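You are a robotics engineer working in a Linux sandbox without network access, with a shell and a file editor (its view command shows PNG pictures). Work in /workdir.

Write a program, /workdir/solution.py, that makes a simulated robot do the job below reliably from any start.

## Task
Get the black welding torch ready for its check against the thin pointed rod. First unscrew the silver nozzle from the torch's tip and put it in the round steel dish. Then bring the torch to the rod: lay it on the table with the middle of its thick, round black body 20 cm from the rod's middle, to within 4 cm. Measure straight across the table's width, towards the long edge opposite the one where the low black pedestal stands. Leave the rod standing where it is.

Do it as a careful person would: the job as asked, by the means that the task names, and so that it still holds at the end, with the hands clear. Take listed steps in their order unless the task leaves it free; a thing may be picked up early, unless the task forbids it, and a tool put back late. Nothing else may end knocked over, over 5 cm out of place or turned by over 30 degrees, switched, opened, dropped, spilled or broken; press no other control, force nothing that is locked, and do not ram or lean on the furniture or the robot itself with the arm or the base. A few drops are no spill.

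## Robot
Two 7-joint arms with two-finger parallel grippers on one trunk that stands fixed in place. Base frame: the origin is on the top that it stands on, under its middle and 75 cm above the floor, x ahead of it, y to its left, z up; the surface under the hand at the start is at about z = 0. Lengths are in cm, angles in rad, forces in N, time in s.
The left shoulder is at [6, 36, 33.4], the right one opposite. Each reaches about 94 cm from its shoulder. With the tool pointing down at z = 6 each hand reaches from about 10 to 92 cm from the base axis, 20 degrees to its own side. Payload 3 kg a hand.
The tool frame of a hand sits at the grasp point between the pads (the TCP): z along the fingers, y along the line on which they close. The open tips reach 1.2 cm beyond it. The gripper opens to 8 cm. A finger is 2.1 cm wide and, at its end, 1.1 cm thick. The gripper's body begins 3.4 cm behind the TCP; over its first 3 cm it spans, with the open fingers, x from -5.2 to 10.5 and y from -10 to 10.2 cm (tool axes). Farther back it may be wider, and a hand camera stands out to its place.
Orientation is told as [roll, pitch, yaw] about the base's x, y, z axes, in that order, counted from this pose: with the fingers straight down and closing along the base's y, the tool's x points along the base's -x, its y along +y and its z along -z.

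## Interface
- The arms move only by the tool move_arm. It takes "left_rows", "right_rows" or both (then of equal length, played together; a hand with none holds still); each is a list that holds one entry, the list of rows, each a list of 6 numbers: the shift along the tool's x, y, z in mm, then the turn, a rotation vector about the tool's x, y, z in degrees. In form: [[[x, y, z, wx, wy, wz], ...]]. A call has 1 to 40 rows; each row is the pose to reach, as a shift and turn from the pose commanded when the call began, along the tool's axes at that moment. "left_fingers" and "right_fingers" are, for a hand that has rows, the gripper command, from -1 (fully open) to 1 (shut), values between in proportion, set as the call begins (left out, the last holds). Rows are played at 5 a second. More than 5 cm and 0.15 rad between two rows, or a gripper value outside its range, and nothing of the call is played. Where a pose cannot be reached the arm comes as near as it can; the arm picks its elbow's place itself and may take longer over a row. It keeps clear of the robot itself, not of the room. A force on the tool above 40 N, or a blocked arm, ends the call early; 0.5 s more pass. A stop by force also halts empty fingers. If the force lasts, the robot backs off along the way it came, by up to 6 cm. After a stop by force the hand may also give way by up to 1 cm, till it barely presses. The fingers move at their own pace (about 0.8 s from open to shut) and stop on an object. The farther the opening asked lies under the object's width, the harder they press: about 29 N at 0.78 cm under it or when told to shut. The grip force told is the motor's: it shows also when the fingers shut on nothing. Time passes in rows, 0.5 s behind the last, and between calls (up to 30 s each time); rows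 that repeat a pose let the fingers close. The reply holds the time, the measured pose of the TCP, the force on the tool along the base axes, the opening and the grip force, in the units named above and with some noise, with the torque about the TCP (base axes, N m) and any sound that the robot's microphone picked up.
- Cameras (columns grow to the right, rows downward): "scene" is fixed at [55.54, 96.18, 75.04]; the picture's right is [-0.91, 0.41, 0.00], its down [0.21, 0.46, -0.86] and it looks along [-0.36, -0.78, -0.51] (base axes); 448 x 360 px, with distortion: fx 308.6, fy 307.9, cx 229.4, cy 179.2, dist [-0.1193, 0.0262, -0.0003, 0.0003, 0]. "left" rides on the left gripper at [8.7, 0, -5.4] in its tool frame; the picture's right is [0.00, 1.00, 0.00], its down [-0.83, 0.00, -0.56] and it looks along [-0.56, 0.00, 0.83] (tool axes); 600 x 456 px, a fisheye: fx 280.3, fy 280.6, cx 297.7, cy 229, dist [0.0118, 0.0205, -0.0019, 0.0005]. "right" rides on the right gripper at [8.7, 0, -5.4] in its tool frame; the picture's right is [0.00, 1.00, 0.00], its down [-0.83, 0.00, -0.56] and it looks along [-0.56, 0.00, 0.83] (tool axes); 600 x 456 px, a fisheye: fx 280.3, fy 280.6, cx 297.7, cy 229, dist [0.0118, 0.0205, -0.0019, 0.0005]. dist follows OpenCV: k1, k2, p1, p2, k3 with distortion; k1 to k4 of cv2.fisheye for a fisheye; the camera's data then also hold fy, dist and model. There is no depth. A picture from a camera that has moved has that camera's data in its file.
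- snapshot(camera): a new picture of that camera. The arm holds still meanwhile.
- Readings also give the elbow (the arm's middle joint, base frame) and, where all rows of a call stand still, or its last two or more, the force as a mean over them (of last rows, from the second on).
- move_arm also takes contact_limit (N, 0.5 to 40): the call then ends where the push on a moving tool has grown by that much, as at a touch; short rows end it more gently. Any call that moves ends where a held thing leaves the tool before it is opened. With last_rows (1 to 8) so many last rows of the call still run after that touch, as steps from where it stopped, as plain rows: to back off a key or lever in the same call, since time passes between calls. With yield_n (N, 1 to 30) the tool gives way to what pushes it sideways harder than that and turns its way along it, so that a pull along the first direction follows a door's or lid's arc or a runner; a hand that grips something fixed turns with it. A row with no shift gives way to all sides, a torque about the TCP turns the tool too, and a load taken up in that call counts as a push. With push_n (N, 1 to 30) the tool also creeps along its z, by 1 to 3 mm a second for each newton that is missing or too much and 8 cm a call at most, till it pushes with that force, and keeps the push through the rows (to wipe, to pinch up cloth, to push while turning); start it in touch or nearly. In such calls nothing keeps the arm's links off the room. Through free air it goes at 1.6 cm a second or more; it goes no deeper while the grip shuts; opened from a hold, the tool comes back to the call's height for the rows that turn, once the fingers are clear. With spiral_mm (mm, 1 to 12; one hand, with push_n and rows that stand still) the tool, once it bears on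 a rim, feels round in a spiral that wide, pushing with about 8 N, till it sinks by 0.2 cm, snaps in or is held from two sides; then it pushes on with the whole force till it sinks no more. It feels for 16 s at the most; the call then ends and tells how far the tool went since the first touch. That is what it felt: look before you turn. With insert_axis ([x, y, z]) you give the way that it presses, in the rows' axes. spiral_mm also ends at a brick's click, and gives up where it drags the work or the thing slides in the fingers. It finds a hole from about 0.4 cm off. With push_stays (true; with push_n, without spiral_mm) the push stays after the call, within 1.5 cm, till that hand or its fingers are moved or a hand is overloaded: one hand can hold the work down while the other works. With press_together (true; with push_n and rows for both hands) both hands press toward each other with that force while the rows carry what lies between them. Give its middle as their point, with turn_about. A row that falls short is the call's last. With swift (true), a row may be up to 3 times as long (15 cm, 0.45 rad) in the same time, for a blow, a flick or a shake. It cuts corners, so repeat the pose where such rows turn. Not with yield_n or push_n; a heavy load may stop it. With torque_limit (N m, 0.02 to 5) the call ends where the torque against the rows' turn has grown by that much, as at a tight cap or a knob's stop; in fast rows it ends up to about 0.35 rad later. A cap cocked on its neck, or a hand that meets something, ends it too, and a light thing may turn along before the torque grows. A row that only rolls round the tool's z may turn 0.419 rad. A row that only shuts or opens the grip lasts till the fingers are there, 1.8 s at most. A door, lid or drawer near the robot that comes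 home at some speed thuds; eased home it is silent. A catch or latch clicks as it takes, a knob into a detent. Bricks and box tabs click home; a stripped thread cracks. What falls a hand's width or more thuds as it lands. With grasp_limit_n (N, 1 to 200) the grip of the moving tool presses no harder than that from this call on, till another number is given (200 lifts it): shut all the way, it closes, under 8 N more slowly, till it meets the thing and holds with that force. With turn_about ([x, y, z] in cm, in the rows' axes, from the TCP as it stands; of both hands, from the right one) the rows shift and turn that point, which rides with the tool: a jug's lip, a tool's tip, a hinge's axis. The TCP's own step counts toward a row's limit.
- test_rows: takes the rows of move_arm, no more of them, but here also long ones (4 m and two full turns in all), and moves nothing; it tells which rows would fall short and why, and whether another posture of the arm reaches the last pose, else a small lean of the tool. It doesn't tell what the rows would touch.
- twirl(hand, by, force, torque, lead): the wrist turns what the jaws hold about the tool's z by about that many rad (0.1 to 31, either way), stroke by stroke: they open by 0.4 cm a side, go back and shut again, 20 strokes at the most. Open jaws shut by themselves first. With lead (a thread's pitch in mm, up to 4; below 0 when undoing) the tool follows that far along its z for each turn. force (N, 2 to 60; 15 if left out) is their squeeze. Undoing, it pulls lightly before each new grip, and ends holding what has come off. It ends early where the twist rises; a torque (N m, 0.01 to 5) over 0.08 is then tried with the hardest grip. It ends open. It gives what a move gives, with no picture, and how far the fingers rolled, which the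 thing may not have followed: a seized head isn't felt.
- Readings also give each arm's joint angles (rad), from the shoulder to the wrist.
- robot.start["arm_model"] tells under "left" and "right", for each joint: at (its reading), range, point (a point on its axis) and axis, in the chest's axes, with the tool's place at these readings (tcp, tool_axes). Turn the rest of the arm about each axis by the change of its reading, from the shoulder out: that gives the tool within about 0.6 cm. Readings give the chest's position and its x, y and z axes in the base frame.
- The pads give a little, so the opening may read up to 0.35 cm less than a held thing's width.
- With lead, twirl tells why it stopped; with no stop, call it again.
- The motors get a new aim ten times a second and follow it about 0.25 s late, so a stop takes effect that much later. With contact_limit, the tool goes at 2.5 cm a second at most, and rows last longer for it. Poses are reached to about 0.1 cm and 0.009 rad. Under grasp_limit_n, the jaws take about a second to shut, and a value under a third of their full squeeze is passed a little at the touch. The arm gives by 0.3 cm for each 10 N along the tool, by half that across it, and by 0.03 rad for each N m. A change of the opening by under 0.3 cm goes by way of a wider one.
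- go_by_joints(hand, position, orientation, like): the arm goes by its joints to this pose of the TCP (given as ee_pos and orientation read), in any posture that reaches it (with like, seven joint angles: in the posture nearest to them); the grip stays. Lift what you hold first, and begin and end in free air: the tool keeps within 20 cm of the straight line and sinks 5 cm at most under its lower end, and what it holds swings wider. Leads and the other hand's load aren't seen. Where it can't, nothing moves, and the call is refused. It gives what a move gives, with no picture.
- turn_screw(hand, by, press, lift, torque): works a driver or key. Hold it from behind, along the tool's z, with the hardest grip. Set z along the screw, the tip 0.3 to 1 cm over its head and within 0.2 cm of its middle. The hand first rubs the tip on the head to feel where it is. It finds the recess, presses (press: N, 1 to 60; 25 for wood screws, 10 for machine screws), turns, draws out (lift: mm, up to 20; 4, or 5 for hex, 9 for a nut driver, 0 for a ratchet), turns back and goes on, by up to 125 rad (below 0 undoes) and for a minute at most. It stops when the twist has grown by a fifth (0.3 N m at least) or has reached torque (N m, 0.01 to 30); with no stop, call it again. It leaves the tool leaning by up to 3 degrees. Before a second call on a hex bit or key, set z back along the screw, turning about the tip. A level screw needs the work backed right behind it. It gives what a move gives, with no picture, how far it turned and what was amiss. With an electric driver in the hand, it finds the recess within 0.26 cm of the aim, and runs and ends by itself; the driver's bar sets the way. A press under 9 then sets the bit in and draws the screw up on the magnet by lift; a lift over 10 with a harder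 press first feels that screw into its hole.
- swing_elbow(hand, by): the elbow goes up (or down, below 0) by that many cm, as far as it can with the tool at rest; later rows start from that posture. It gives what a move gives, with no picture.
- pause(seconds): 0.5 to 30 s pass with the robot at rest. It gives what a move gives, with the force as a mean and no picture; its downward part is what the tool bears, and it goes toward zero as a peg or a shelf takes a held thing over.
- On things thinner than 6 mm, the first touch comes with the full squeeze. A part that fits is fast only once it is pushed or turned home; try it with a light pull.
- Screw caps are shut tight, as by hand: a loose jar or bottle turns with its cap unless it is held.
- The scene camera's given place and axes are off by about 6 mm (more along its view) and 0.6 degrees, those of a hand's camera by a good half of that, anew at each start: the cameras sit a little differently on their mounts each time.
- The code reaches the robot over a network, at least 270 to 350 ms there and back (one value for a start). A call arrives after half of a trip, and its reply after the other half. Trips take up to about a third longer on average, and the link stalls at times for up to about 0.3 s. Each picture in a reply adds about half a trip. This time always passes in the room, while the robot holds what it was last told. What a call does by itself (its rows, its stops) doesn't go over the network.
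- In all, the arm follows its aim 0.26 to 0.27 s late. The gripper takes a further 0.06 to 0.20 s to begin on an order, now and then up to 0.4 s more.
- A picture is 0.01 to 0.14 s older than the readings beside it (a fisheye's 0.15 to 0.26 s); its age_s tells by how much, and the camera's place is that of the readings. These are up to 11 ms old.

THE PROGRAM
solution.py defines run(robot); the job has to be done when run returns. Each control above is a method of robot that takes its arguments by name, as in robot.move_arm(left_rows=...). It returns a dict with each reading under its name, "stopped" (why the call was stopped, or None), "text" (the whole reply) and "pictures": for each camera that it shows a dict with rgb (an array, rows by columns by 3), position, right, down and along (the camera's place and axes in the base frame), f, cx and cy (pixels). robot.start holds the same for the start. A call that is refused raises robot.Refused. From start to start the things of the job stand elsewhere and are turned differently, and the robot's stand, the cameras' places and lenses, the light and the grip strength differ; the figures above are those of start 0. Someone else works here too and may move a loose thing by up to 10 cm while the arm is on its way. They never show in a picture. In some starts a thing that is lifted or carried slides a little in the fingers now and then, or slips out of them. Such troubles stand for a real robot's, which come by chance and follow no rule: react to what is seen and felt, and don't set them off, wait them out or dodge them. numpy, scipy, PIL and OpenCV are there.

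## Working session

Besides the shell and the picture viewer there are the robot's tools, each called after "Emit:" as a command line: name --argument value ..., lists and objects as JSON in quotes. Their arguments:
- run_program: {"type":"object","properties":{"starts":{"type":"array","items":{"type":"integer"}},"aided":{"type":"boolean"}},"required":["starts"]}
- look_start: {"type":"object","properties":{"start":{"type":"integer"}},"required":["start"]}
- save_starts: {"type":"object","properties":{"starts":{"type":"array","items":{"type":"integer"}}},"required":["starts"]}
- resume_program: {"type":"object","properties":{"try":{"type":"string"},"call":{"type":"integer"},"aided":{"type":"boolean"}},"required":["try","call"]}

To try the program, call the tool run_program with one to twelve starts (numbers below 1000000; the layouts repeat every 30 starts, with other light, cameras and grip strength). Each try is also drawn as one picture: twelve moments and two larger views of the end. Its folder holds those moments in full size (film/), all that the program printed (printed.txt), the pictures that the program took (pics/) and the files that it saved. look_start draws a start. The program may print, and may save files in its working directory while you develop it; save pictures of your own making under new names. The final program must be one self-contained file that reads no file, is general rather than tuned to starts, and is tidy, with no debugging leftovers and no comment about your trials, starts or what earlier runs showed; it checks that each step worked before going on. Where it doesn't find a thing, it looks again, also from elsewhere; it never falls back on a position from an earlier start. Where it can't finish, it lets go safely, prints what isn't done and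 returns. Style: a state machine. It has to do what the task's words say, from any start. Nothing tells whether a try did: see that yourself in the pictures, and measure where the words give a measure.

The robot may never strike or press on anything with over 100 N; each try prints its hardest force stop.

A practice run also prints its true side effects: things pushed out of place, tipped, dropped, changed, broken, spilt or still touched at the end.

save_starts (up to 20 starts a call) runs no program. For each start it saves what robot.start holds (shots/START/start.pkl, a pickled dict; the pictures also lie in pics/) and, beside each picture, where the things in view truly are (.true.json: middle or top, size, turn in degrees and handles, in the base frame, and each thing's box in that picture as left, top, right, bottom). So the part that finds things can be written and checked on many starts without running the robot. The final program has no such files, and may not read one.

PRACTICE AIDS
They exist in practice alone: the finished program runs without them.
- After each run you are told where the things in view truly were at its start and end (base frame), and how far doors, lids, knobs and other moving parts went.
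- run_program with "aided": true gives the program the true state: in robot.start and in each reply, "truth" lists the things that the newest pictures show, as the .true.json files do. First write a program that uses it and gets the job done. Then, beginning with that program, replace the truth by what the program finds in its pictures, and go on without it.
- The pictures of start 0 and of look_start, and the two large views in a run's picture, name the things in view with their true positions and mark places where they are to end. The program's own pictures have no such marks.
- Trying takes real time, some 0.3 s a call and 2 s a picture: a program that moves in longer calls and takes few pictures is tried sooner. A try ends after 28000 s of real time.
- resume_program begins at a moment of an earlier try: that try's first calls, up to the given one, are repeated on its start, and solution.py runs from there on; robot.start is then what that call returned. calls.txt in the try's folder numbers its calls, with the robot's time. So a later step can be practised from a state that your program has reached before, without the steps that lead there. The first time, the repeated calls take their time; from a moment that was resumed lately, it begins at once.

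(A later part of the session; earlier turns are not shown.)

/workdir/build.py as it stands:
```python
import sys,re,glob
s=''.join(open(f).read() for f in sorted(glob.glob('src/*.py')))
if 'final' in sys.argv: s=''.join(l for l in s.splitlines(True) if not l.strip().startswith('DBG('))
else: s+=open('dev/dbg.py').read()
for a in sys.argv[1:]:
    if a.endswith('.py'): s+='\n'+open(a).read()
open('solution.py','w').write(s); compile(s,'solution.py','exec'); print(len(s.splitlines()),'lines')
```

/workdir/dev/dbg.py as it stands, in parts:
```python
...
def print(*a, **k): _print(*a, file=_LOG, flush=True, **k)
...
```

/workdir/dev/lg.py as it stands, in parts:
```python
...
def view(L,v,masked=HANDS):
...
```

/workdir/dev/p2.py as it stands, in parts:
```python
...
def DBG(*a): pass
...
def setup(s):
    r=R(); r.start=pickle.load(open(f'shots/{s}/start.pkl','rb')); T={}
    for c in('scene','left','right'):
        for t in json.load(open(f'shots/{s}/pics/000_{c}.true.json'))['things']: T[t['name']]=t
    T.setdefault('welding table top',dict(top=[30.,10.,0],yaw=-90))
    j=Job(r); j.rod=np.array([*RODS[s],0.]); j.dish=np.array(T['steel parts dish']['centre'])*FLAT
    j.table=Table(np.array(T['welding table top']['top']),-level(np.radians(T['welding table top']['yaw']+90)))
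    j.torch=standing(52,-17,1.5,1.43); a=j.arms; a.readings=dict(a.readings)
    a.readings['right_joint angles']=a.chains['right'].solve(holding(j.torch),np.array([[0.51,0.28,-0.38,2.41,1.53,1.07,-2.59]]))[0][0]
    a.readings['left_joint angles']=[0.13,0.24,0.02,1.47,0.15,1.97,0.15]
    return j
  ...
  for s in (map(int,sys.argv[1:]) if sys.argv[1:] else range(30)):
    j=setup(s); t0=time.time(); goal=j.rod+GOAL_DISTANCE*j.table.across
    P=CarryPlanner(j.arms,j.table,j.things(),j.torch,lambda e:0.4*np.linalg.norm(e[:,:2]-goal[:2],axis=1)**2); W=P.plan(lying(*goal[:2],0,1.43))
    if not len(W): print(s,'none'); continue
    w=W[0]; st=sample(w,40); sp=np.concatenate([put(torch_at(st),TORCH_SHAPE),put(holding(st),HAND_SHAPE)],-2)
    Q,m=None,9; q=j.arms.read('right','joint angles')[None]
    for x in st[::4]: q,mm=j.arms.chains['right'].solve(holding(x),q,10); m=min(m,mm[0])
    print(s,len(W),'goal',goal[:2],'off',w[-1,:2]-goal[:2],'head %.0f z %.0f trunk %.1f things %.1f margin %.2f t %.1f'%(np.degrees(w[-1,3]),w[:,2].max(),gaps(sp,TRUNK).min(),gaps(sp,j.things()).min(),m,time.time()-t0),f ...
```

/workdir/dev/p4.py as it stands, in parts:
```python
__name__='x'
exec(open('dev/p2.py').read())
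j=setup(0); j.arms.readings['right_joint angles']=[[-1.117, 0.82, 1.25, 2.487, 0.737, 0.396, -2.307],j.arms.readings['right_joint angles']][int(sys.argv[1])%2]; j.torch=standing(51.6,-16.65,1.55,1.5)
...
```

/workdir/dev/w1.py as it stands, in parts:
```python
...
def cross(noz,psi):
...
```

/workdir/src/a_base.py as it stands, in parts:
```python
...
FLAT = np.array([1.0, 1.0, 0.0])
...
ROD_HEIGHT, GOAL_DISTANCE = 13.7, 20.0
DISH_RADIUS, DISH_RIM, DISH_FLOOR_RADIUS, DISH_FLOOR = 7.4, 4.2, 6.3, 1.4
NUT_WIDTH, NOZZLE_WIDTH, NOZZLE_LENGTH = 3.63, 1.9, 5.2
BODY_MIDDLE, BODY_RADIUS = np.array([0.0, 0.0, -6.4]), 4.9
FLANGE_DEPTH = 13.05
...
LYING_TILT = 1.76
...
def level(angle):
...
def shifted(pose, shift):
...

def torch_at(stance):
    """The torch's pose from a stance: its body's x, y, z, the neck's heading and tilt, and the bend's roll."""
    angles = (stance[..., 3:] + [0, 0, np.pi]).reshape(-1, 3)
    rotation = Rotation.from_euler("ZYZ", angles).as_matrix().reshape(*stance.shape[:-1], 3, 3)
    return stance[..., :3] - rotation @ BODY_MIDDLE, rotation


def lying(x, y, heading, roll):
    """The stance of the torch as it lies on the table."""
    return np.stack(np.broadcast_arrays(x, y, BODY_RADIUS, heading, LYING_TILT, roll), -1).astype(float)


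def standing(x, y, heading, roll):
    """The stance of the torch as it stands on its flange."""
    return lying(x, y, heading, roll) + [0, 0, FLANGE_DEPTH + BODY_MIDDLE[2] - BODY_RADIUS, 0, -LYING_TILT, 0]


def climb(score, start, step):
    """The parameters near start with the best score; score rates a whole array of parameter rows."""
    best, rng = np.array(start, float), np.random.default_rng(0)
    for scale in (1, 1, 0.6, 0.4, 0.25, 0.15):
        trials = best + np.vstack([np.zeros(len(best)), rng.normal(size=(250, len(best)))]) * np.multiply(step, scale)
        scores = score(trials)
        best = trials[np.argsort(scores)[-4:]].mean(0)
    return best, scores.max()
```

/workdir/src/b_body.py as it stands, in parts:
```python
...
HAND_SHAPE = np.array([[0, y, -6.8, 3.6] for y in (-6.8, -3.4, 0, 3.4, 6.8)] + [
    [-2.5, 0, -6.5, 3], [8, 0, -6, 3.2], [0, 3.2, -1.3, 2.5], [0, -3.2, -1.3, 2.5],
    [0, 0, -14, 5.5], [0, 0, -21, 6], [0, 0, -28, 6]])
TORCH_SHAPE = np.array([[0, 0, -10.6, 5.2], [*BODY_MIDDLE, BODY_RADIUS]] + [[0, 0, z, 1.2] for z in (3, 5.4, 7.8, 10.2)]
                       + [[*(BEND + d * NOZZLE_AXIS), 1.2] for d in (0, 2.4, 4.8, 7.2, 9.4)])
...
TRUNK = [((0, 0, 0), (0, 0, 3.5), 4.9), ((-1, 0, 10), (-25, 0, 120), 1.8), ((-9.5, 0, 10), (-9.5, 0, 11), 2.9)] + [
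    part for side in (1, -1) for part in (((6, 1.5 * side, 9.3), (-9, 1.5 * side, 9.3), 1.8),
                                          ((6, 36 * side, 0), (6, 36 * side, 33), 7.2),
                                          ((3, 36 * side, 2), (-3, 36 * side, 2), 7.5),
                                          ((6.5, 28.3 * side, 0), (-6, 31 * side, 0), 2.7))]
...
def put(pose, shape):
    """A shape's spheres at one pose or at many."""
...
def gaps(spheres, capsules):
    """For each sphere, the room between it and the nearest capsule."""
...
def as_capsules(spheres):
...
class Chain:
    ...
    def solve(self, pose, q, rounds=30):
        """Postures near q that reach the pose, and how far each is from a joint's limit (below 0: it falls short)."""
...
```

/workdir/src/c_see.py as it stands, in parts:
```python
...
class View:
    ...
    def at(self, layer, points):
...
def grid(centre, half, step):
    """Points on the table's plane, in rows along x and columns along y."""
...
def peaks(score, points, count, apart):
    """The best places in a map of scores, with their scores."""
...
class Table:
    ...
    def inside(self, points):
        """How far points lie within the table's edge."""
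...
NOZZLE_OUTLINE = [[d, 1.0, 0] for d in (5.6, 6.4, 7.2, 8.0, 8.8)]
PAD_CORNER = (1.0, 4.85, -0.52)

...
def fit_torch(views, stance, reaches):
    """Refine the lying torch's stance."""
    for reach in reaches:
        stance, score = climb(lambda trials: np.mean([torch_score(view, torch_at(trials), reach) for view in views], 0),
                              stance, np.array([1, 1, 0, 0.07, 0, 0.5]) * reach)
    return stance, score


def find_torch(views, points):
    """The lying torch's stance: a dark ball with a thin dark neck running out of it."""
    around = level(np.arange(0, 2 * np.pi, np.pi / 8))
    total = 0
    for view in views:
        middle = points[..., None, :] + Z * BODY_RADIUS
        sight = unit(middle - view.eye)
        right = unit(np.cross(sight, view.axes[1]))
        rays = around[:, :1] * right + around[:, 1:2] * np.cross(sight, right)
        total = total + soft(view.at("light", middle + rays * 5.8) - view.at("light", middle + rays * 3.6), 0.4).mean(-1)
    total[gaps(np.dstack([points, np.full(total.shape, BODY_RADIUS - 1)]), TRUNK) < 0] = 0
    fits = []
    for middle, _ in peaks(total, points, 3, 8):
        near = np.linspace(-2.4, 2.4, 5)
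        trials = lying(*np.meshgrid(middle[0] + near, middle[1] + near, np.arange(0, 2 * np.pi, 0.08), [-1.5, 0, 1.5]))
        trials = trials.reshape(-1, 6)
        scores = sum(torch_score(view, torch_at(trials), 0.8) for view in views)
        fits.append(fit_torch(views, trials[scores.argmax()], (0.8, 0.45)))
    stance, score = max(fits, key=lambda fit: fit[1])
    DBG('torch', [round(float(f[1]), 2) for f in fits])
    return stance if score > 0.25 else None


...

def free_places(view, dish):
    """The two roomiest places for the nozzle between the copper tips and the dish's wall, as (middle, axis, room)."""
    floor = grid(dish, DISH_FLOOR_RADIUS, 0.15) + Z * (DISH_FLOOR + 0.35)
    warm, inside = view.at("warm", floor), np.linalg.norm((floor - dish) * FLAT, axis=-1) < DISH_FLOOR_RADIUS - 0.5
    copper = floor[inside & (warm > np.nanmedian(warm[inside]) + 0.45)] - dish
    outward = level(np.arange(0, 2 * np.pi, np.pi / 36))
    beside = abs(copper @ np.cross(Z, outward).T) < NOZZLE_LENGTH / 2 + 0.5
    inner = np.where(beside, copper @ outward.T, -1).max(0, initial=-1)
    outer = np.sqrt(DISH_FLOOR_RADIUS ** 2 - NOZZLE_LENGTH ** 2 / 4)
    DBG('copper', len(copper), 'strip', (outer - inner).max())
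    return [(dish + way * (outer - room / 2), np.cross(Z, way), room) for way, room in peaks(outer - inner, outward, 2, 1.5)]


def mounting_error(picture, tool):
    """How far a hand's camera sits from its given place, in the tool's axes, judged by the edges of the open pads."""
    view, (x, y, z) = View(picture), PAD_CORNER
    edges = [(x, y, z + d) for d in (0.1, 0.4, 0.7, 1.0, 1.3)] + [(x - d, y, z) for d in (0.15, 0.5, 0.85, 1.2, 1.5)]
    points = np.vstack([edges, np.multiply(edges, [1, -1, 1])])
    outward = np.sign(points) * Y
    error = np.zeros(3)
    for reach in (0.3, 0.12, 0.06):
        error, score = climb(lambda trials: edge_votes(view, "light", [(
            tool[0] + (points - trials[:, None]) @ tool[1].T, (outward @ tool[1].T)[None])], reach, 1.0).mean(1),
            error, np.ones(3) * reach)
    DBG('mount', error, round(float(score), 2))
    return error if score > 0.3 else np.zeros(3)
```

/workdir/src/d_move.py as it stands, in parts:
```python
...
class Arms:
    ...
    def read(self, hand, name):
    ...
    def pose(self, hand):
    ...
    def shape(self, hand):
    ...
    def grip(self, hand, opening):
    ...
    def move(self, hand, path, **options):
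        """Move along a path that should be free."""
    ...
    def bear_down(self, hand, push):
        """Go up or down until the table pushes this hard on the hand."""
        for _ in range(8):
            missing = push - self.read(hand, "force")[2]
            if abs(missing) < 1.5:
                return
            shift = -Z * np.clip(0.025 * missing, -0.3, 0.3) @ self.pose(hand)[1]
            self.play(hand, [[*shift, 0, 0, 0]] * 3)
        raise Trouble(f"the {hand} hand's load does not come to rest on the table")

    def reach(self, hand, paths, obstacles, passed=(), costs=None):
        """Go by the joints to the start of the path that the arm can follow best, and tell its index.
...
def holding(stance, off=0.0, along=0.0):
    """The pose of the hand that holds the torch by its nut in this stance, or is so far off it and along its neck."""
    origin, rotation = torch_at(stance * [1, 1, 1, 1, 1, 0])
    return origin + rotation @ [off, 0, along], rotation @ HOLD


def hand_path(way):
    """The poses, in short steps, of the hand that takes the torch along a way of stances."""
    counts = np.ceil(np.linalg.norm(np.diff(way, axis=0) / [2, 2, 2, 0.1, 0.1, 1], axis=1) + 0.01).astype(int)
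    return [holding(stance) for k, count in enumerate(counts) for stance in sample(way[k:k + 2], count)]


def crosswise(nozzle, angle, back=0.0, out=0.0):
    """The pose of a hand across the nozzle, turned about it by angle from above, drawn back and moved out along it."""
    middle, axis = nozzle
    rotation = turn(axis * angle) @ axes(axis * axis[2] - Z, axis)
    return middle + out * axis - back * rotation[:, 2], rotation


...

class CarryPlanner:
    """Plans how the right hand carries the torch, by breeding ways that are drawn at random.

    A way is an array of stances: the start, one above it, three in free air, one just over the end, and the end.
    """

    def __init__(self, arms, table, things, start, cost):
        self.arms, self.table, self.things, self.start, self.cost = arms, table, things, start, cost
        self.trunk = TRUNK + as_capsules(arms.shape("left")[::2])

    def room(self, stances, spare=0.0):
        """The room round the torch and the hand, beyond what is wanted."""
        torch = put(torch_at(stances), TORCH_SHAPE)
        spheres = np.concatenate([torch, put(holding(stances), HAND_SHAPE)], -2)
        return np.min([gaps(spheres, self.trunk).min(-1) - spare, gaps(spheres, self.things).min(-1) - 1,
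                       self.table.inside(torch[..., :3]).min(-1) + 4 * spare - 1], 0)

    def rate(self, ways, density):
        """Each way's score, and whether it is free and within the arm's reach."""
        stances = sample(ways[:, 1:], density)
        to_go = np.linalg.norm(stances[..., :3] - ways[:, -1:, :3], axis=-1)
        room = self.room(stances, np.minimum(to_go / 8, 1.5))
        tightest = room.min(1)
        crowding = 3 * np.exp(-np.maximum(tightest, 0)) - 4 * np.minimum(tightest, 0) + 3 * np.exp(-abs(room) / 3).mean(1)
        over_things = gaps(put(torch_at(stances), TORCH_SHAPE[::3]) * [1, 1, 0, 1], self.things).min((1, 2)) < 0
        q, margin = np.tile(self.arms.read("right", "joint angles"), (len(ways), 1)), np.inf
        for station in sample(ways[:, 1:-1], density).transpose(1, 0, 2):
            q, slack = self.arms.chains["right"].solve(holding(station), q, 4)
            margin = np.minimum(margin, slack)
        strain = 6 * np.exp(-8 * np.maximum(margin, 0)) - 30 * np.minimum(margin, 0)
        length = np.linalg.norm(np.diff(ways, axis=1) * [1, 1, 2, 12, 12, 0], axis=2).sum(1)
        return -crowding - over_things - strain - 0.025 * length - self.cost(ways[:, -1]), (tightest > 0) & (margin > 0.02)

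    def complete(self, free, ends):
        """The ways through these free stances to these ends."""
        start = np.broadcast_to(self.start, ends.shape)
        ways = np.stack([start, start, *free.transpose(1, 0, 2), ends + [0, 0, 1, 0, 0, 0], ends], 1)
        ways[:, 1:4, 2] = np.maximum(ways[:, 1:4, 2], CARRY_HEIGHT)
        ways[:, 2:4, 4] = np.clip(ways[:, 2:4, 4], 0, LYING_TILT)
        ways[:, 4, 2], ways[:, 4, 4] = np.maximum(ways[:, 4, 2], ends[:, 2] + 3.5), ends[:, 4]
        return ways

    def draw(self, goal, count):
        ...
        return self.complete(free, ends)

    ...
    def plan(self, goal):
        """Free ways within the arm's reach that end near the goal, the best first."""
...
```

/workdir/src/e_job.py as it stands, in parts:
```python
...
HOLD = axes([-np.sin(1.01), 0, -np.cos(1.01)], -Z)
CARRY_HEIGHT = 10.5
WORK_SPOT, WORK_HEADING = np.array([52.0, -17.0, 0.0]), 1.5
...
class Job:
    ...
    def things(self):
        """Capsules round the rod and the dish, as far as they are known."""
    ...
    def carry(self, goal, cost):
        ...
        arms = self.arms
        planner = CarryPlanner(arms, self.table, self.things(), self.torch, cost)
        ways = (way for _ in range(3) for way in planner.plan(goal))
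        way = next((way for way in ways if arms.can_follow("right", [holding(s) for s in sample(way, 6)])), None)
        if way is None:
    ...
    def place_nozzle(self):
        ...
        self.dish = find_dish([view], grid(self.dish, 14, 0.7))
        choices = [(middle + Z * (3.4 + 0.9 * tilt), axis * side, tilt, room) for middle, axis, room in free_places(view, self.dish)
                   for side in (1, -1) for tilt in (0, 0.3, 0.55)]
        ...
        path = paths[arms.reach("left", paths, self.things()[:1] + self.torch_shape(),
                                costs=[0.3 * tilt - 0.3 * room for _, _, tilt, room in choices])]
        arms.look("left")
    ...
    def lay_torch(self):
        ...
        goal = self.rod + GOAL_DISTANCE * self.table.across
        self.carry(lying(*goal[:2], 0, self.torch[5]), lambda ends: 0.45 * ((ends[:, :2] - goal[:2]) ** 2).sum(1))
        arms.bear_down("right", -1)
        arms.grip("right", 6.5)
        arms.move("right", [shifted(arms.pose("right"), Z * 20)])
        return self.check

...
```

```bash
cd /workdir && python3 - <<'E'
s=open('src/d_move.py').read()
a=s.index('class CarryPlanner')
s=s[:a]+'''class CarryPlanner:
    """Plans how the right hand carries the torch, by breeding ways that are drawn at random.

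    A way is an array of stances: the start, one above it, three in free air, one just over the end, and the end.
    """

    def __init__(self, arms, table, things, start, cost):
        self.arms, self.table, self.things, self.start, self.cost = arms, table, things, start, cost
        self.trunk = TRUNK + as_capsules(arms.shape("left")[::2])

    def room(self, stances, spare=0.0):
        """The room round the torch and the hand, beyond what is wanted."""
        torch = put(torch_at(stances), TORCH_SHAPE)
        spheres = np.concatenate([torch, put(holding(stances), HAND_SHAPE)], -2)
        return np.min([gaps(spheres, self.trunk).min(-1) - spare, gaps(spheres, self.things).min(-1) - 1,
                       self.table.inside(torch[..., :3]).min(-1) + 4 * spare - 1], 0)

    def rate(self, ways, count):
        """Each way's score, judged at so many stances, and whether it is free and within the arm's reach."""
        stances = sample(ways[:, 1:], count)
        to_go = np.linalg.norm(stances[..., :3] - ways[:, -1:, :3], axis=-1)
        room = self.room(stances, np.minimum(to_go / 8, 1.5))
        tightest = room.min(1)
        crowding = 3 * np.exp(-np.maximum(tightest, 0)) - 4 * np.minimum(tightest, 0) + 3 * np.exp(-room.clip(-3) / 3).mean(1)
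        over_things = gaps(put(torch_at(stances), TORCH_SHAPE[::3]) * [1, 1, 0, 1], self.things).min((1, 2)) < 0
        q, margin = np.tile(self.arms.read("right", "joint angles"), (len(ways), 1)), np.inf
        for station in stances.transpose(1, 0, 2):
            q, slack = self.arms.chains["right"].solve(holding(station), q, 3)
            margin = np.minimum(margin, slack)
        strain = 6 * np.exp(-8 * np.maximum(margin, 0)) - 30 * np.minimum(margin, 0)
        score = -crowding - over_things - strain - 0.02 * leg_lengths(ways).sum(1) - self.cost(ways[:, -1])
        return score, (tightest > 0) & (margin > 0.02)

    def complete(self, free, ends):
        """The ways through these free stances to these ends."""
        start = np.broadcast_to(self.start, ends.shape)
        ways = np.stack([start, start, *free.transpose(1, 0, 2), ends + [0, 0, 1, 0, 0, 0], ends], 1)
        ways[:, 1:4, 2] = np.maximum(ways[:, 1:4, 2], CARRY_HEIGHT)
        ways[:, 2:4, 4] = np.clip(ways[:, 2:4, 4], 0, LYING_TILT)
        ways[:, 4, 2], ways[:, 4, 4] = np.maximum(ways[:, 4, 2], ends[:, 2] + 3.5), ends[:, 4]
        return ways

    def draw(self, goal, count):
        rng, many = self.arms.rng, 10 * count
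        ends = goal + rng.uniform(-1, 1, (many, 6)) * [12, 12, 0, np.pi, 0, 0] * rng.random((many, 1)) ** [2, 2, 0, 0, 0, 0]
        merit = np.minimum(self.room(ends), 1) * 3 - self.cost(ends) + rng.gumbel(size=many)
        ends = ends[np.argsort(-merit)[:count]]
        swing = (ends[:, 3] - self.start[3] + np.pi) % (2 * np.pi) - np.pi
        ends[:, 3] = self.start[3] + swing - 2 * np.pi * np.sign(swing) * (rng.random(count) < abs(swing) / 12)
        shares = np.minimum(np.sort(rng.uniform(0.1, 1.1, (count, 3, 6)), 1) + [[0], [0], [1]], 1)
        free = self.start + (ends - self.start)[:, None] * shares
        wildness = rng.random((count, 1, 1))
        free += rng.normal(size=free.shape) * [20, 20, 0, 0.6, 0.4, 0] * [[1], [1], [0.3]] * wildness
        free[..., 2] += rng.uniform(0, 45, (count, 3)) * wildness[..., 0] ** 2
        return self.complete(free, ends)

    def select(self, ways, score, count, alike):
        """The best ways, with no more than so many that are alike in their height and their end's heading."""
        ways = ways[np.argsort(-score)]
        kind = np.round(ways[:, -1, 3] / 0.6) + 0.5 * (ways[..., 2].max(1) > 22)
        return ways[np.tril(kind == kind[:, None]).sum(1) <= alike][:count]

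    def breed(self, goal, generations):
        rng, ways = self.arms.rng, self.draw(goal, 1500)
        for count in np.linspace(30, 8, generations).astype(int):
            parents = self.select(ways, self.rate(ways, 24)[0], count, 3)
            ways = np.repeat(parents, 300 // count, 0)
            noise = rng.normal(size=ways.shape) * rng.uniform(0.1, 1.3, (len(ways), 1, 1)) * (rng.random(ways.shape) < 0.35)
            free = ways[:, 2:5] + noise[:, 2:5] * [5, 5, 5, 0.3, 0.3, 0] * [[1], [1], [0.6]]
            ways = np.vstack([parents, self.complete(free, ways[:, -1] + noise[:, -1] * [0.7, 0.7, 0, 0.12, 0, 0])])
        return ways

    def ways(self, goal):
        """Free ways within the arm's reach that end near the goal, the best first."""
        for generations in (16, 30, 45, 45, 45):
            ways = self.breed(goal, generations)
            score, good = self.rate(ways, 100)
            DBG('carry', ways[score.argmax(), 2:5, :5].round(1).tolist(), ways[score.argmax(), -1], 'score', score.max(), good.sum())
            yield from self.select(ways[good], score[good], 5, 2)


def leg_lengths(ways):
    return np.linalg.norm(np.diff(ways, axis=-2) * [1, 1, 1.3, 18, 18, 0], axis=-1) + 1e-6


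def sample(ways, count, crowding=1.3):
    """So many stances along each of the ways, closer together towards the end."""
    legs = leg_lengths(ways)[..., None, :]
    marks = legs.sum(-1, keepdims=True) * (1 - np.linspace(1, 0, count + 1)[1:, None] ** crowding)
    return ways[..., :1, :] + np.clip((marks - legs.cumsum(-1)) / legs + 1, 0, 1) @ np.diff(ways, axis=-2)
'''
a=s.index('def hand_path'); b=s.index('def crosswise')
s=s[:a]+'''def hand_path(way):
    """The poses, in short steps, of the hand that takes the torch along a way of stances."""
    return [holding(stance) for stance in sample(way, int(leg_lengths(way).sum() / 1.8) + 1, 1)]


'''+s[b:]
open('src/d_move.py','w').write(s)
s=open('src/e_job.py').read()
s=s.replace('''        planner = CarryPlanner(arms, self.table, self.things(), self.torch, cost)
        ways = (way for _ in range(3) for way in planner.plan(goal))
''','''        ways = CarryPlanner(arms, self.table, self.things(), self.torch, cost).ways(goal)
''').replace("sample(way, 6)","sample(way, 38)")
open('src/e_job.py','w').write(s)
s=open('dev/p2.py').read()
s=s.replace("W=P.plan(lying(*goal[:2],0,1.43))","W=[w for w in [next(P.ways(lying(*goal[:2],0,1.43)),None)] if w is not None]").replace("sample(w,40)","sample(w,240)").replace("st[::4]","st[::3]")
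s=s.replace("    a.readings['left_joint","    if s==0: a.readings['right_joint angles']=[-1.117, 0.82, 1.25, 2.487, 0.737, 0.396, -2.307]\n    a.readings['left_joint").replace("j=setup(s); t0","j=setup(s); j.arms.rng=np.random.default_rng(); t0")
open('dev/p2.py','w').write(s)
E
(python3 dev/p2.py 0 0 0 $(seq 1 14) > /tmp/a.txt 2>&1 &  python3 dev/p2.py 0 0 $(seq 15 29) > /tmp/b.txt 2>&1; wait); cat /tmp/a.txt /tmp/b.txt
```

```text
0 1 goal [  1.36 -20.04] off [0.1  0.59] head 172 z 36 trunk 2.2 things 10.1 margin -0.04 t 20.2
0 1 goal [  1.36 -20.04] off [-0.15  0.38] head 152 z 48 trunk 1.0 things 11.8 margin 0.12 t 8.2
0 1 goal [  1.36 -20.04] off [-0.61  0.58] head 173 z 39 trunk 2.3 things 10.4 margin 0.00 t 8.1
1 1 goal [14.   7.8] off [1.   0.15] head 77 z 24 trunk 1.8 things 3.7 margin 0.45 t 8.1
2 1 goal [13.1 -3. ] off [ 0.65 -0.21] head 74 z 27 trunk 1.9 things 6.1 margin 0.44 t 8.1
3 1 goal [ 10.4 -13.8] off [0.22 0.45] head 47 z 32 trunk 1.8 things 2.7 margin 0.31 t 7.9
4 1 goal [11.5 -5.4] off [ 0.66 -0.57] head 62 z 31 trunk 1.6 things 2.5 margin 0.44 t 8.0
5 1 goal [10.  2.] off [ 2.7  -1.36] head 85 z 36 trunk 0.2 things 2.3 margin 0.45 t 8.1
6 1 goal [11.  4.] off [0.67 1.31] head -52 z 25 trunk 0.9 things 1.9 margin 0.21 t 8.0
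7 1 goal [18.  3.] off [ 0.04 -0.11] head 78 z 26 trunk 4.5 things 6.4 margin 0.45 t 7.9
8 1 goal [ 11. -12.] off [0.54 0.29] head 50 z 10 trunk 1.9 things 2.8 margin 0.38 t 8.2
9 1 goal [ 8.8 14.4] off [-0.47 -0.26] head -38 z 19 trunk 1.4 things 2.2 margin 0.40 t 8.0
10 1 goal [20. -2.] off [-0.02  0.01] head 74 z 25 trunk 6.8 things 6.9 margin 0.45 t 8.2
11 1 goal [18. -1.] off [-0.16  0.1 ] head 81 z 35 trunk 5.0 things 6.8 margin 0.43 t 8.3
12 1 goal [  5.8 -13.5] off [-0.37  0.87] head 24 z 28 trunk 1.2 things 2.0 margin 0.16 t 8.2
13 1 goal [12.4 22. ] off [-0.74 -0.05] head 27 z 14 trunk 1.8 things 2.4 margin 0.40 t 8.3
14 1 goal [14. -2.] off [ 0.45 -0.11] head 83 z 12 trunk 2.4 things 5.3 margin 0.45 t 8.2
0 1 goal [  1.36 -20.04] off [0.04 1.21] head 161 z 46 trunk 2.0 things 10.3 margin 0.05 t 8.2
0 1 goal [  1.36 -20.04] off [-0.01  0.08] head 154 z 36 trunk 0.9 things 9.6 margin 0.05 t 36.3
15 1 goal [27. 12.] off [0.03 0.07] head 89 z 15 trunk 8.1 things 7.2 margin 0.45 t 8.1
16 1 goal [20.2 -8.2] off [-0.04 -0.13] head 69 z 27 trunk 6.6 things 6.7 margin 0.42 t 8.1
17 1 goal [12. -5.] off [ 0.75 -0.45] head 66 z 29 trunk 1.8 things 3.5 margin 0.44 t 8.2
18 1 goal [10. -3.] off [ 2.12 -0.7 ] head 77 z 28 trunk 0.6 things 4.6 margin 0.45 t 8.1
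19 1 goal [21.8  6. ] off [-0.11  0.03] head 79 z 12 trunk 7.8 things 5.3 margin 0.32 t 8.2
20 1 goal [19.  3.] off [-0.04 -0.22] head 78 z 30 trunk 5.4 things 6.2 margin 0.44 t 8.2
21 1 goal [19.  4.] off [0.14 0.15] head 81 z 24 trunk 5.1 things 6.4 margin 0.42 t 8.1
22 1 goal [ 2.6 10.4] off [-0.78  1.65] head 21 z 31 trunk 0.9 things 2.0 margin 0.42 t 8.0
23 1 goal [22.  9.] off [-0.06 -0.09] head 78 z 26 trunk 7.1 things 7.6 margin 0.43 t 8.5
24 1 goal [24. 11.] off [-0.16 -0.1 ] head 92 z 13 trunk 3.6 things 4.3 margin 0.38 t 8.2
25 1 goal [27.7  5. ] off [0.06 0.07] head 84 z 21 trunk 10.7 things 8.5 margin 0.41 t 8.2
26 1 goal [9. 6.] off [0.57 1.16] head -49 z 29 trunk 0.8 things 1.7 margin 0.24 t 8.6
27 1 goal [15.4 -7.8] off [-0.7  -0.15] head 38 z 26 trunk 3.5 things 2.4 margin 0.44 t 8.6
28 1 goal [ 9.8 11.4] off [-0.55 -0.37] head -41 z 26 trunk 1.6 things 2.5 margin 0.35 t 7.9
29 1 goal [ 4.9 12.1] off [-0.22  0.46] head 26 z 27 trunk 0.9 things 1.9 margin 0.42 t 7.9
```

```bash
cd /workdir && python3 - <<'E'
s=open('src/d_move.py').read()
s=s.replace('''        score = -crowding - over_things - strain - 0.02 * leg_lengths(ways).sum(1) - self.cost(ways[:, -1])
        return score, (tightest > 0) & (margin > 0.02)''','''        effort = 0.015 * leg_lengths(ways).sum(1) + 0.1 * ways[..., 2].max(1)
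        return -crowding - over_things - strain - effort - self.cost(ways[:, -1]), (tightest > 0) & (margin > 0.02)''')
s=s.replace("(16, 30, 45, 45, 45)","(24, 40, 50, 50, 50)")
open('src/d_move.py','w').write(s)
s=open('dev/p2.py').read()
s=s.replace("lambda e:0.4*np.linalg.norm(e[:,:2]-goal[:2],axis=1)**2","lambda e:np.polyval([0.03,0.3,0],((e[:,:2]-goal[:2])**2).sum(1))")
open('dev/p2.py','w').write(s)
E
(python3 dev/p2.py 0 0 0 5 5 18 $(seq 1 9) > /tmp/a.txt 2>&1 &  python3 dev/p2.py 0 0 5 18 18 12 13 17 22 22 26 26 27 28 29 > /tmp/b.txt 2>&1; wait); cat /tmp/a.txt /tmp/b.txt
```

```text
0 1 goal [  1.36 -20.04] off [0.05 0.22] head 168 z 39 trunk 1.7 things 9.0 margin -0.05 t 45.4
0 1 goal [  1.36 -20.04] off [-0.23  0.62] head 152 z 37 trunk 1.3 things 8.4 margin 0.01 t 10.6
0 1 goal [  1.36 -20.04] off [-0.21  0.82] head 171 z 36 trunk 2.3 things 10.2 margin 0.10 t 28.2
5 1 goal [10.  2.] off [1.89 0.74] head -72 z 17 trunk 0.2 things 1.7 margin 0.08 t 11.4
5 1 goal [10.  2.] off [1.92 1.19] head -63 z 19 trunk 0.2 things 1.3 margin 0.04 t 11.3
18 1 goal [10. -3.] off [ 1.84 -0.65] head 76 z 11 trunk 0.4 things 2.5 margin 0.45 t 11.3
1 1 goal [14.   7.8] off [0.12 0.01] head -60 z 10 trunk 3.1 things 3.7 margin 0.20 t 10.9
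2 1 goal [13.1 -3. ] off [ 0.76 -0.1 ] head 77 z 11 trunk 2.0 things 5.7 margin 0.45 t 10.4
3 1 goal [ 10.4 -13.8] off [0.58 0.65] head 49 z 10 trunk 1.8 things 2.7 margin 0.33 t 10.5
4 1 goal [11.5 -5.4] off [ 0.67 -0.58] head 58 z 10 trunk 1.7 things 2.9 margin 0.45 t 10.6
5 1 goal [10.  2.] off [1.72 0.89] head -68 z 10 trunk 0.1 things 1.7 margin 0.08 t 10.8
6 1 goal [11.  4.] off [0.85 1.11] head -65 z 11 trunk 1.0 things 1.9 margin 0.14 t 11.0
7 1 goal [18.  3.] off [-0.15  0.3 ] head 52 z 16 trunk 2.7 things 3.6 margin 0.41 t 11.0
8 1 goal [ 11. -12.] off [-0.07  0.22] head 47 z 10 trunk 2.0 things 2.9 margin 0.37 t 11.0
9 1 goal [ 8.8 14.4] off [-0.98 -0.31] head -29 z 18 trunk 2.4 things 2.6 margin 0.37 t 11.1
0 none
0 1 goal [  1.36 -20.04] off [-0.24  0.36] head 156 z 39 trunk 1.2 things 10.5 margin 0.03 t 65.5
5 1 goal [10.  2.] off [ 2.54 -1.85] head 86 z 10 trunk 0.2 things 1.8 margin 0.39 t 10.6
18 1 goal [10. -3.] off [ 1.81 -0.56] head 80 z 10 trunk 0.3 things 4.2 margin 0.44 t 10.5
18 1 goal [10. -3.] off [ 1.71 -0.59] head 79 z 10 trunk 0.3 things 4.2 margin 0.45 t 11.0
12 1 goal [  5.8 -13.5] off [-0.31  0.79] head 25 z 14 trunk 1.1 things 1.7 margin 0.17 t 11.3
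13 1 goal [12.4 22. ] off [-0.04 -1.38] head -23 z 10 trunk 0.7 things 1.7 margin 0.41 t 11.4
17 1 goal [12. -5.] off [ 0.82 -0.24] head 68 z 12 trunk 1.8 things 2.9 margin 0.46 t 12.3
22 1 goal [ 2.6 10.4] off [-0.27  1.39] head 22 z 27 trunk 0.5 things 1.5 margin 0.42 t 10.4
22 1 goal [ 2.6 10.4] off [-0.43  1.46] head 22 z 19 trunk 0.6 things 1.7 margin 0.44 t 10.6
26 1 goal [9. 6.] off [0.51 0.97] head -54 z 10 trunk 0.6 things 1.6 margin 0.15 t 10.6
26 1 goal [9. 6.] off [0.04 1.4 ] head -31 z 17 trunk 0.8 things 1.6 margin 0.32 t 10.4
27 1 goal [15.4 -7.8] off [0.06 0.47] head 71 z 13 trunk 2.1 things 3.0 margin 0.45 t 10.2
28 1 goal [ 9.8 11.4] off [-0.38  0.19] head -43 z 15 trunk 1.5 things 2.3 margin 0.33 t 10.3
29 1 goal [ 4.9 12.1] off [-0.35  0.58] head 28 z 20 trunk 0.9 things 1.9 margin 0.45 t 10.5
```

```bash
cd /workdir && python3 - <<'E'
s=open('src/a_base.py').read()
a=s.index('def torch_at'); b=s.index('def climb')
s=s[:a]+'''def torch_at(stance):
    """The torch's pose from a stance.

    A stance holds the body's x, y and z, the neck's heading and its tilt from upright, the roll of the bend
    as the torch is taken up, and the lean by which hand and torch are then rolled on together.
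    """
    angles = np.stack([stance[..., 3], stance[..., 4], stance[..., 5] + stance[..., 6] + np.pi], -1)
    rotation = Rotation.from_euler("ZYZ", angles.reshape(-1, 3)).as_matrix().reshape(*stance.shape[:-1], 3, 3)
    return stance[..., :3] - rotation @ BODY_MIDDLE, rotation


def stance_of(x=0.0, y=0.0, z=0.0, heading=0.0, tilt=0.0, roll=0.0, lean=0.0):
    return np.stack(np.broadcast_arrays(x, y, z, heading, tilt, roll, lean), -1).astype(float)


def lying(x, y, heading, roll):
    """The stance of the torch as it lies on the table."""
    return stance_of(x, y, BODY_RADIUS, heading, LYING_TILT, roll)


def standing(x, y, heading, roll):
    """The stance of the torch as it stands on its flange."""
    return stance_of(x, y, FLANGE_DEPTH + BODY_MIDDLE[2], heading, 0.0, roll)


def at_rest(stance):
    """Where the body's middle comes to rest when the lying torch is let go and rolls back by its lean."""
    return stance[..., :3] * FLAT + level(stance[..., 3] + np.pi / 2) * stance[..., 6:] * BODY_RADIUS


'''+s[b:]
open('src/a_base.py','w').write(s)
s=open('src/c_see.py').read()
s=s.replace("np.array([1, 1, 0, 0.07, 0, 0.5]) * reach","stance_of(1, 1, heading=0.07, roll=0.5) * reach").replace("trials.reshape(-1, 6)","trials.reshape(-1, 7)")
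open('src/c_see.py','w').write(s)
s=open('src/d_move.py').read()
s=s.replace("stance * [1, 1, 1, 1, 1, 0]","stance - stance_of(roll=stance[..., 5])")
s=s.replace("[1, 1, 1.3, 18, 18, 0]","stance_of(1, 1, 1.3, heading=18, tilt=18, lean=18)")
s=s.replace("ends + [0, 0, 1, 0, 0, 0]","ends + stance_of(z=1)")
s=s.replace('''        start = np.broadcast_to(self.start, ends.shape)
''','''        start, side = np.broadcast_to(self.start, ends.shape), np.sign(self.start[5])
        ends[:, 6] = np.clip(ends[:, 6] * side, -MOST_LEAN, 0) * side
''')
s=s.replace("ways[:, 4, 2], ways[:, 4, 4] = np.maximum(ways[:, 4, 2], ends[:, 2] + 3.5), ends[:, 4]","ways[:, 4, 2], ways[:, 4, 4:] = np.maximum(ways[:, 4, 2], ends[:, 2] + 3.5), ends[:, 4:]")
s=s.replace("ends = goal + rng.uniform(-1, 1, (many, 6)) * [12, 12, 0, np.pi, 0, 0] * rng.random((many, 1)) ** [2, 2, 0, 0, 0, 0]",
"""spread = 12 * rng.random(many) ** 2
        ends = goal + rng.uniform(-1, 1, (many, 7)) * stance_of(spread, spread, heading=np.pi)
        ends[:, 6] = -np.sign(self.start[5]) * MOST_LEAN * (rng.random(many) < 0.5)""")
s=s.replace("(count, 3, 6)","(count, 3, 7)").replace("[20, 20, 0, 0.6, 0.4, 0]","stance_of(20, 20, heading=0.6, tilt=0.4)")
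s=s.replace("[5, 5, 5, 0.3, 0.3, 0]","stance_of(5, 5, 5, heading=0.3, tilt=0.3, lean=0.1)").replace("[0.7, 0.7, 0, 0.12, 0, 0]","stance_of(0.7, 0.7, heading=0.12, lean=0.1)")
s=s.replace("0.1 * ways[..., 2].max(1)","0.1 * ways[..., 2].max(1) + 4 * abs(ways[:, -1, 6])")
open('src/d_move.py','w').write(s)
s=open('src/e_job.py').read()
s=s.replace("CARRY_HEIGHT = 10.5","CARRY_HEIGHT, MOST_LEAN = 10.5, 0.3")
open('src/e_job.py','w').write(s)
s=open('dev/p2.py').read()
s=s.replace("((e[:,:2]-goal[:2])**2)","((at_rest(e)-goal)**2)").replace("w[-1,:2]-goal[:2],","(at_rest(w[-1])-goal)[:2],'lean %.2f'%w[-1,6],")
open('dev/p2.py','w').write(s)
E
(python3 dev/p2.py 0 0 0 5 5 18 $(seq 1 9) > /tmp/a.txt 2>&1 &  python3 dev/p2.py 0 0 5 18 18 12 13 17 22 22 26 26 27 28 29 > /tmp/b.txt 2>&1; wait); cat /tmp/a.txt /tmp/b.txt
```

```text
0 1 goal [  1.36 -20.04] off [-0.28  0.69] lean -0.01 head 171 z 34 trunk 2.2 things 3.8 margin -0.10 t 26.6
0 1 goal [  1.36 -20.04] off [-0.01  0.53] lean -0.00 head 152 z 46 trunk 1.1 things 11.2 margin 0.06 t 11.4
0 1 goal [  1.36 -20.04] off [-0.12  0.66] lean -0.05 head 152 z 39 trunk 1.1 things 9.8 margin 0.09 t 45.4
5 1 goal [10.  2.] off [1.22 0.33] lean -0.30 head -68 z 10 trunk 0.7 things 1.7 margin 0.11 t 10.5
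5 1 goal [10.  2.] off [0.84 0.77] lean -0.30 head -70 z 10 trunk 0.6 things 1.5 margin 0.10 t 11.0
18 1 goal [10. -3.] off [ 1.91 -0.67] lean 0.00 head 68 z 10 trunk 0.5 things 2.9 margin 0.45 t 10.7
1 1 goal [14.   7.8] off [-0.09 -0.21] lean 0.00 head -58 z 11 trunk 3.3 things 3.8 margin 0.21 t 10.8
2 1 goal [13.1 -3. ] off [ 0.7  -0.15] lean 0.00 head 76 z 10 trunk 2.0 things 5.1 margin 0.45 t 10.3
3 1 goal [ 10.4 -13.8] off [0.09 0.67] lean 0.00 head 46 z 10 trunk 1.8 things 2.8 margin 0.32 t 10.9
4 1 goal [11.5 -5.4] off [ 0.52 -0.45] lean -0.02 head 60 z 10 trunk 1.4 things 2.6 margin 0.45 t 10.4
5 1 goal [10.  2.] off [1.13 0.65] lean -0.28 head -68 z 10 trunk 0.8 things 1.7 margin 0.11 t 10.4
6 1 goal [11.  4.] off [0.87 0.4 ] lean -0.16 head -66 z 10 trunk 1.4 things 2.5 margin 0.14 t 10.3
7 1 goal [18.  3.] off [-0.21  0.14] lean 0.00 head 62 z 10 trunk 3.3 things 5.1 margin 0.45 t 10.5
8 1 goal [ 11. -12.] off [-0.48  0.36] lean 0.00 head 45 z 21 trunk 2.1 things 2.9 margin 0.34 t 10.3
9 1 goal [ 8.8 14.4] off [-1.    0.01] lean 0.00 head -30 z 17 trunk 2.6 things 2.6 margin 0.43 t 10.5
0 1 goal [  1.36 -20.04] off [ 0.5  -0.03] lean 0.00 head 361 z 25 trunk 0.8 things 1.8 margin 0.02 t 10.6
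0 1 goal [  1.36 -20.04] off [-0.11  0.07] lean 0.00 head 169 z 42 trunk 1.6 things 10.8 margin 0.05 t 10.4
5 1 goal [10.  2.] off [1.27 0.27] lean -0.30 head -73 z 11 trunk 0.9 things 1.9 margin 0.09 t 10.7
18 1 goal [10. -3.] off [ 1.92 -0.67] lean 0.00 head 69 z 20 trunk 0.5 things 1.9 margin 0.45 t 10.8
18 1 goal [10. -3.] off [ 1.84 -0.66] lean 0.00 head 80 z 19 trunk 0.4 things 1.6 margin 0.45 t 10.5
12 1 goal [  5.8 -13.5] off [0.22 0.4 ] lean -0.30 head 20 z 10 trunk 1.3 things 1.9 margin 0.26 t 10.6
13 1 goal [12.4 22. ] off [ 0.76 -0.74] lean -0.30 head -95 z 10 trunk 1.6 things 4.7 margin 0.41 t 10.7
17 1 goal [12. -5.] off [ 0.78 -0.29] lean 0.00 head 62 z 12 trunk 1.8 things 2.9 margin 0.45 t 10.7
22 1 goal [ 2.6 10.4] off [-0.49  0.92] lean -0.14 head 17 z 21 trunk 1.1 things 2.2 margin 0.41 t 10.9
22 1 goal [ 2.6 10.4] off [-0.3   0.65] lean -0.27 head 18 z 21 trunk 1.3 things 2.3 margin 0.45 t 10.4
26 1 goal [9. 6.] off [0.21 0.87] lean 0.00 head -29 z 19 trunk 0.4 things 1.5 margin 0.32 t 10.5
26 1 goal [9. 6.] off [0.86 0.3 ] lean 0.00 head 142 z 12 trunk 0.2 things 2.3 margin 0.37 t 10.5
27 1 goal [15.4 -7.8] off [ 0.3  -0.08] lean 0.00 head 71 z 21 trunk 2.0 things 3.3 margin 0.33 t 10.1
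28 1 goal [ 9.8 11.4] off [-0.3   0.65] lean 0.00 head 40 z 20 trunk 1.3 things 2.1 margin 0.45 t 10.5
29 1 goal [ 4.9 12.1] off [0.27 0.2 ] lean 0.00 head 143 z 10 trunk 0.5 things 1.5 margin 0.30 t 10.3
```

```bash
cd /workdir && cat > dev/p3.py <<'E'
__name__='x'
exec(open('dev/p2.py').read())
j=setup(0); goal=j.rod+GOAL_DISTANCE*j.table.across; P=CarryPlanner(j.arms,j.table,j.things(),j.torch,lambda e:0*e[:,0]); ch=j.arms.chains['right']
for lean in (0,-0.3):
  for h in (-10,0,10,20):
    line=[]
    for dx,dy in ((0,0),(0,1.5),(1.5,0),(-1.5,0),(1.2,1.2)):
        e=lying(goal[0]+dx,goal[1]+dy,np.radians(h),1.43); e[6]=lean; e[:2]+=(goal+[dx,dy,0]-at_rest(e))[:2]
        seeds=ch.home+np.random.default_rng(0).normal(size=(40,7))*[1,0.5,1,0.3,0.9,0.4,1.5]
        q,m=ch.solve(holding(np.tile(e,(40,1))),seeds,60); line.append('%.1f/%.2f'%(P.room(e),m.max()))
    print(lean,h,line,q[m.argmax()])
e=lying(1.4,-18,0.05,1.43); e[6]=-0.3
w=P.complete(np.array([[stance_of(42,-19,10.5,0.3,1.7,1.43,-0.3),stance_of(18,-19,10.5,0.0,1.76,1.43,-0.3),e]]),e[None])[0]
for q0 in ([-1.117, 0.82, 1.25, 2.487, 0.737, 0.396, -2.307],[0.51,0.28,-0.38,2.41,1.53,1.07,-2.59]):
    q=np.array([q0])
    for k,x in enumerate(sample(w,48)):
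        q,m=ch.solve(holding(x),q,3)
        if k%4==3: print(x[:5],q[0],'%.2f %.1f'%(m[0],P.room(x)))
    print()
E
python3 dev/p3.py
```

```text
0 -10 ['-1.9/0.15', '-0.7/0.14', '-1.0/0.11', '-2.7/0.15', '-0.3/0.11'] [ 0.19  0.73  0.24  2.66 -2.59 -0.47 -3.11]
0 0 ['0.3/0.07', '0.1/0.05', '0.9/0.03', '-0.5/0.11', '-0.1/0.02'] [ 0.41  0.72  0.19  2.58 -2.61 -0.55 -3.1 ]
0 10 ['0.6/-0.02', '-0.5/-0.04', '-0.3/-0.06', '1.6/0.02', '-1.1/-0.03'] [-0.52 -0.92  1.9   2.88  1.45  1.57 -0.29]
0 20 ['0.3/0.00', '-1.2/0.04', '-0.4/0.02', '0.3/-0.04', '-0.9/0.05'] [-0.47 -0.96  1.91  2.83  1.38  1.59 -0.34]
-0.3 -10 ['0.2/-0.08', '-1.2/-0.02', '-0.1/-0.02', '0.8/-0.06', '-1.3/0.01'] [-0.59 -0.95  1.93  2.87  1.41  1.63  0.08]
-0.3 0 ['-0.8/0.02', '-1.9/0.06', '-1.6/0.05', '0.2/0.00', '-2.5/0.07'] [-0.54 -0.98  1.93  2.81  1.34  1.63  0.03]
-0.3 10 ['-2.0/0.08', '-3.5/0.12', '-1.7/0.10', '-2.1/0.06', '-2.9/0.13'] [-0.49 -1.    1.94  2.75  1.28  1.63 -0.01]
-0.3 20 ['-4.3/0.14', '-5.7/0.18', '-4.4/0.15', '-4.2/0.12', '-5.6/0.18'] [-0.41 -1.05  1.94  2.7   1.23  1.65 -0.07]
[ 50.81 -17.24  10.5    1.36   0.2 ] [-1.13  0.59  1.45  2.57  0.96  0.16 -2.07] 0.31 6.1
[ 48.42 -17.72  10.5    1.07   0.61] [-0.32  0.13  0.84  2.62  0.65  0.06 -1.15] 0.26 8.4
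[ 46.09 -18.18  10.5    0.79   1.  ] [ 0.28  0.16  0.19  2.46 -0.36  0.51  0.08] 0.42 5.9
[ 43.84 -18.63  10.5    0.52   1.39] [ 0.34  0.35  0.17  2.17 -0.31  1.04  0.3 ] 0.71 0.8
[ 40.77 -19.    10.5    0.28   1.7 ] [ 0.34  0.53  0.15  1.98 -0.19  1.39  0.39] 0.90 -2.7
[ 32.84 -19.    10.5    0.19   1.72] [ 0.34  0.39  0.17  2.24 -0.09  1.29  0.46] 0.64 1.0
[ 25.3  -19.    10.5    0.09   1.74] [0.35 0.26 0.2  2.46 0.03 1.21 0.52] 0.42 4.7
[ 18.2  -19.    10.5    0.     1.76] [0.37 0.15 0.25 2.66 0.17 1.12 0.54] 0.22 5.0
[ 11.57 -18.61   9.69   0.02   1.76] [0.44 0.09 0.32 2.81 0.3  1.03 0.55] 0.07 1.1
[  5.57 -18.25   8.93   0.04   1.76] [0.53 0.05 0.42 2.88 0.46 0.96 0.56] -0.07 -2.8
[  1.4  -18.     7.65   0.05   1.76] [0.61 0.07 0.5  2.88 0.6  0.88 0.55] -0.17 -1.3
[  1.4  -18.     4.9    0.05   1.76] [0.63 0.23 0.45 2.88 0.58 0.75 0.54] -0.10 -1.3

[ 50.81 -17.24  10.5    1.36   0.2 ] [ 0.63  0.1  -0.34  2.51  1.54  0.69 -2.36] 0.37 6.1
[ 48.42 -17.72  10.5    1.07   0.61] [ 0.82  0.1  -0.27  2.56  1.03  0.16 -1.43] 0.32 8.4
[ 46.09 -18.18  10.5    0.79   1.  ] [ 1.19  0.2  -0.69  2.47 -0.04  0.48 -0.15] 0.41 5.9
[ 43.84 -18.63  10.5    0.52   1.39] [ 1.17  0.43 -0.66  2.18  0.05  1.    0.03] 0.70 0.8
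[ 40.77 -19.    10.5    0.28   1.7 ] [ 1.06  0.62 -0.62  1.98  0.18  1.39  0.09] 0.90 -2.7
[ 32.84 -19.    10.5    0.19   1.72] [ 1.15  0.47 -0.63  2.23  0.21  1.31  0.2 ] 0.65 1.0
[ 25.3  -19.    10.5    0.09   1.74] [ 1.22  0.32 -0.63  2.45  0.26  1.24  0.31] 0.43 4.7
[ 18.2  -19.    10.5    0.     1.76] [ 1.27  0.18 -0.62  2.65  0.31  1.16  0.42] 0.23 5.0
[ 11.57 -18.61   9.69   0.02   1.76] [ 1.34  0.1  -0.55  2.8   0.38  1.06  0.48] 0.08 1.1
[  5.57 -18.25   8.93   0.04   1.76] [ 1.41  0.05 -0.45  2.88  0.51  0.98  0.52] -0.05 -2.8
[  1.4  -18.     7.65   0.05   1.76] [ 1.48  0.08 -0.34  2.88  0.68  0.91  0.5 ] -0.15 -1.3
[  1.4  -18.     4.9    0.05   1.76] [ 1.48  0.22 -0.3   2.88  0.8   0.87  0.38] -0.04 -1.3
```

```bash
cd /workdir && python3 - <<'E'
s=open('src/d_move.py').read()
s=s.replace("self.table.inside(torch[..., :3]).min(-1) + 4 * spare - 1], 0)","self.table.inside(torch[..., :3]).min(-1) + 15 * spare - 1, self.table.inside(stances[..., :3]) - 6], 0)")
s=s.replace("        ways[:, 2:4, 4] = np.clip(ways[:, 2:4, 4], 0, LYING_TILT)\n","        ways[:, 2:4, 4::2] = np.clip(ways[:, 2:4, 4::2], [0, -MOST_LEAN], [LYING_TILT, MOST_LEAN])\n")
s=s.replace("rng.uniform(0, 45, (count, 3))","rng.uniform(0, 55, (count, 3))")
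s=s.replace('''        for _ in range(8):
            missing = push - self.read(hand, "force")[2]
''','''        for _ in range(14):
            missing = push - self.read(hand, "force")[2]
            DBG('  bear', self.read(hand, "force"), self.pose(hand)[0])
''').replace("np.clip(0.025 * missing, -0.3, 0.3)","np.clip(0.03 * missing, -0.4, 0.4)")
open('src/d_move.py','w').write(s)
s=open('src/c_see.py').read()
a=s.index('def free_places'); b=s.index('def mounting_error')
s=s[:a]+'''def free_places(view, dish):
    """The two best places for the nozzle beside the copper tips in the dish, as (middle, axis, share of copper there)."""
    floor = grid(dish, DISH_FLOOR_RADIUS, 0.15) + Z * (DISH_FLOOR + 0.35)
    floor = floor[None, np.linalg.norm((floor - dish) * FLAT, axis=-1) < DISH_FLOOR_RADIUS - 0.5]
    warm = view.at("warm", floor)[0]
    copper = np.nan_to_num(np.clip((warm - np.nanmedian(warm) - 0.15) / 0.3, 0, 1))
    outward = level(np.arange(0, 2 * np.pi, np.pi / 36))
    out, beside = ((floor[0] - dish) @ way.T for way in (outward, np.cross(Z, outward)))
    weights = np.exp(-((out - NOZZLE_PLACE) / 1.5) ** 2 - (beside / (0.7 * NOZZLE_LENGTH)) ** 4)
    share = copper @ weights / weights.sum(0)
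    DBG('copper', copper.sum(), share.min(), share.max())
    return [(dish + way * NOZZLE_PLACE, np.cross(Z, way), -free) for way, free in peaks(-share, outward, 2, 1.5)]


'''+s[b:]
s=s.replace("PAD_CORNER =","NOZZLE_PLACE = 2.9\nPAD_CORNER =")
open('src/c_see.py','w').write(s)
s=open('src/e_job.py').read()
s=s.replace("[0.3 * tilt - 0.3 * room for _, _, tilt, room in choices]","[0.3 * tilt + 2 * copper for _, _, tilt, copper in choices]").replace("tilt, room) for middle, axis, room in","tilt, copper) for middle, axis, copper in")
s=s.replace("lambda ends: 0.45 * ((ends[:, :2] - goal[:2]) ** 2).sum(1)","lambda ends: np.polyval([0.03, 0.3, 0], ((at_rest(ends) - goal) ** 2).sum(1))")
s=s.replace('''        arms.grip("right", 6.5)
        arms.move("right", [shifted(arms.pose("right"), Z * 20)])
''','''        arms.grip("right", 7)
        self.torch = lying(*at_rest(self.torch)[:2], self.torch[3], self.torch[5])
        arms.move("right", [shifted(arms.pose("right"), Z * 6)], length=1, contact_limit=8)
        arms.move("right", [holding(self.torch, 16, 5)])
''')
open('src/e_job.py','w').write(s)
E
python3 build.py; (python3 dev/p2.py 0 0 0  > /tmp/a.txt 2>&1 &  python3 dev/p2.py 0 0 0 > /tmp/b.txt 2>&1; wait); cat /tmp/a.txt /tmp/b.txt
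```

```text
1023 lines
0 1 goal [  1.36 -20.04] off [0.25 0.75] lean 0.00 head 154 z 34 trunk 1.3 things 11.1 margin 0.01 t 11.2
0 1 goal [  1.36 -20.04] off [0.11 0.36] lean 0.00 head 359 z 10 trunk 0.5 things 1.4 margin 0.01 t 84.4
0 1 goal [  1.36 -20.04] off [-0.97  0.49] lean 0.00 head 152 z 42 trunk 1.3 things 11.6 margin 0.10 t 64.0
0 1 goal [  1.36 -20.04] off [0.26 0.55] lean 0.00 head 163 z 36 trunk 1.6 things 9.6 margin -0.06 t 11.0
0 1 goal [  1.36 -20.04] off [-0.09  0.51] lean 0.00 head 172 z 38 trunk 2.1 things 9.8 margin -0.05 t 27.5
0 1 goal [  1.36 -20.04] off [-0.07  0.54] lean 0.00 head 152 z 39 trunk 1.2 things 11.5 margin 0.09 t 26.4
```

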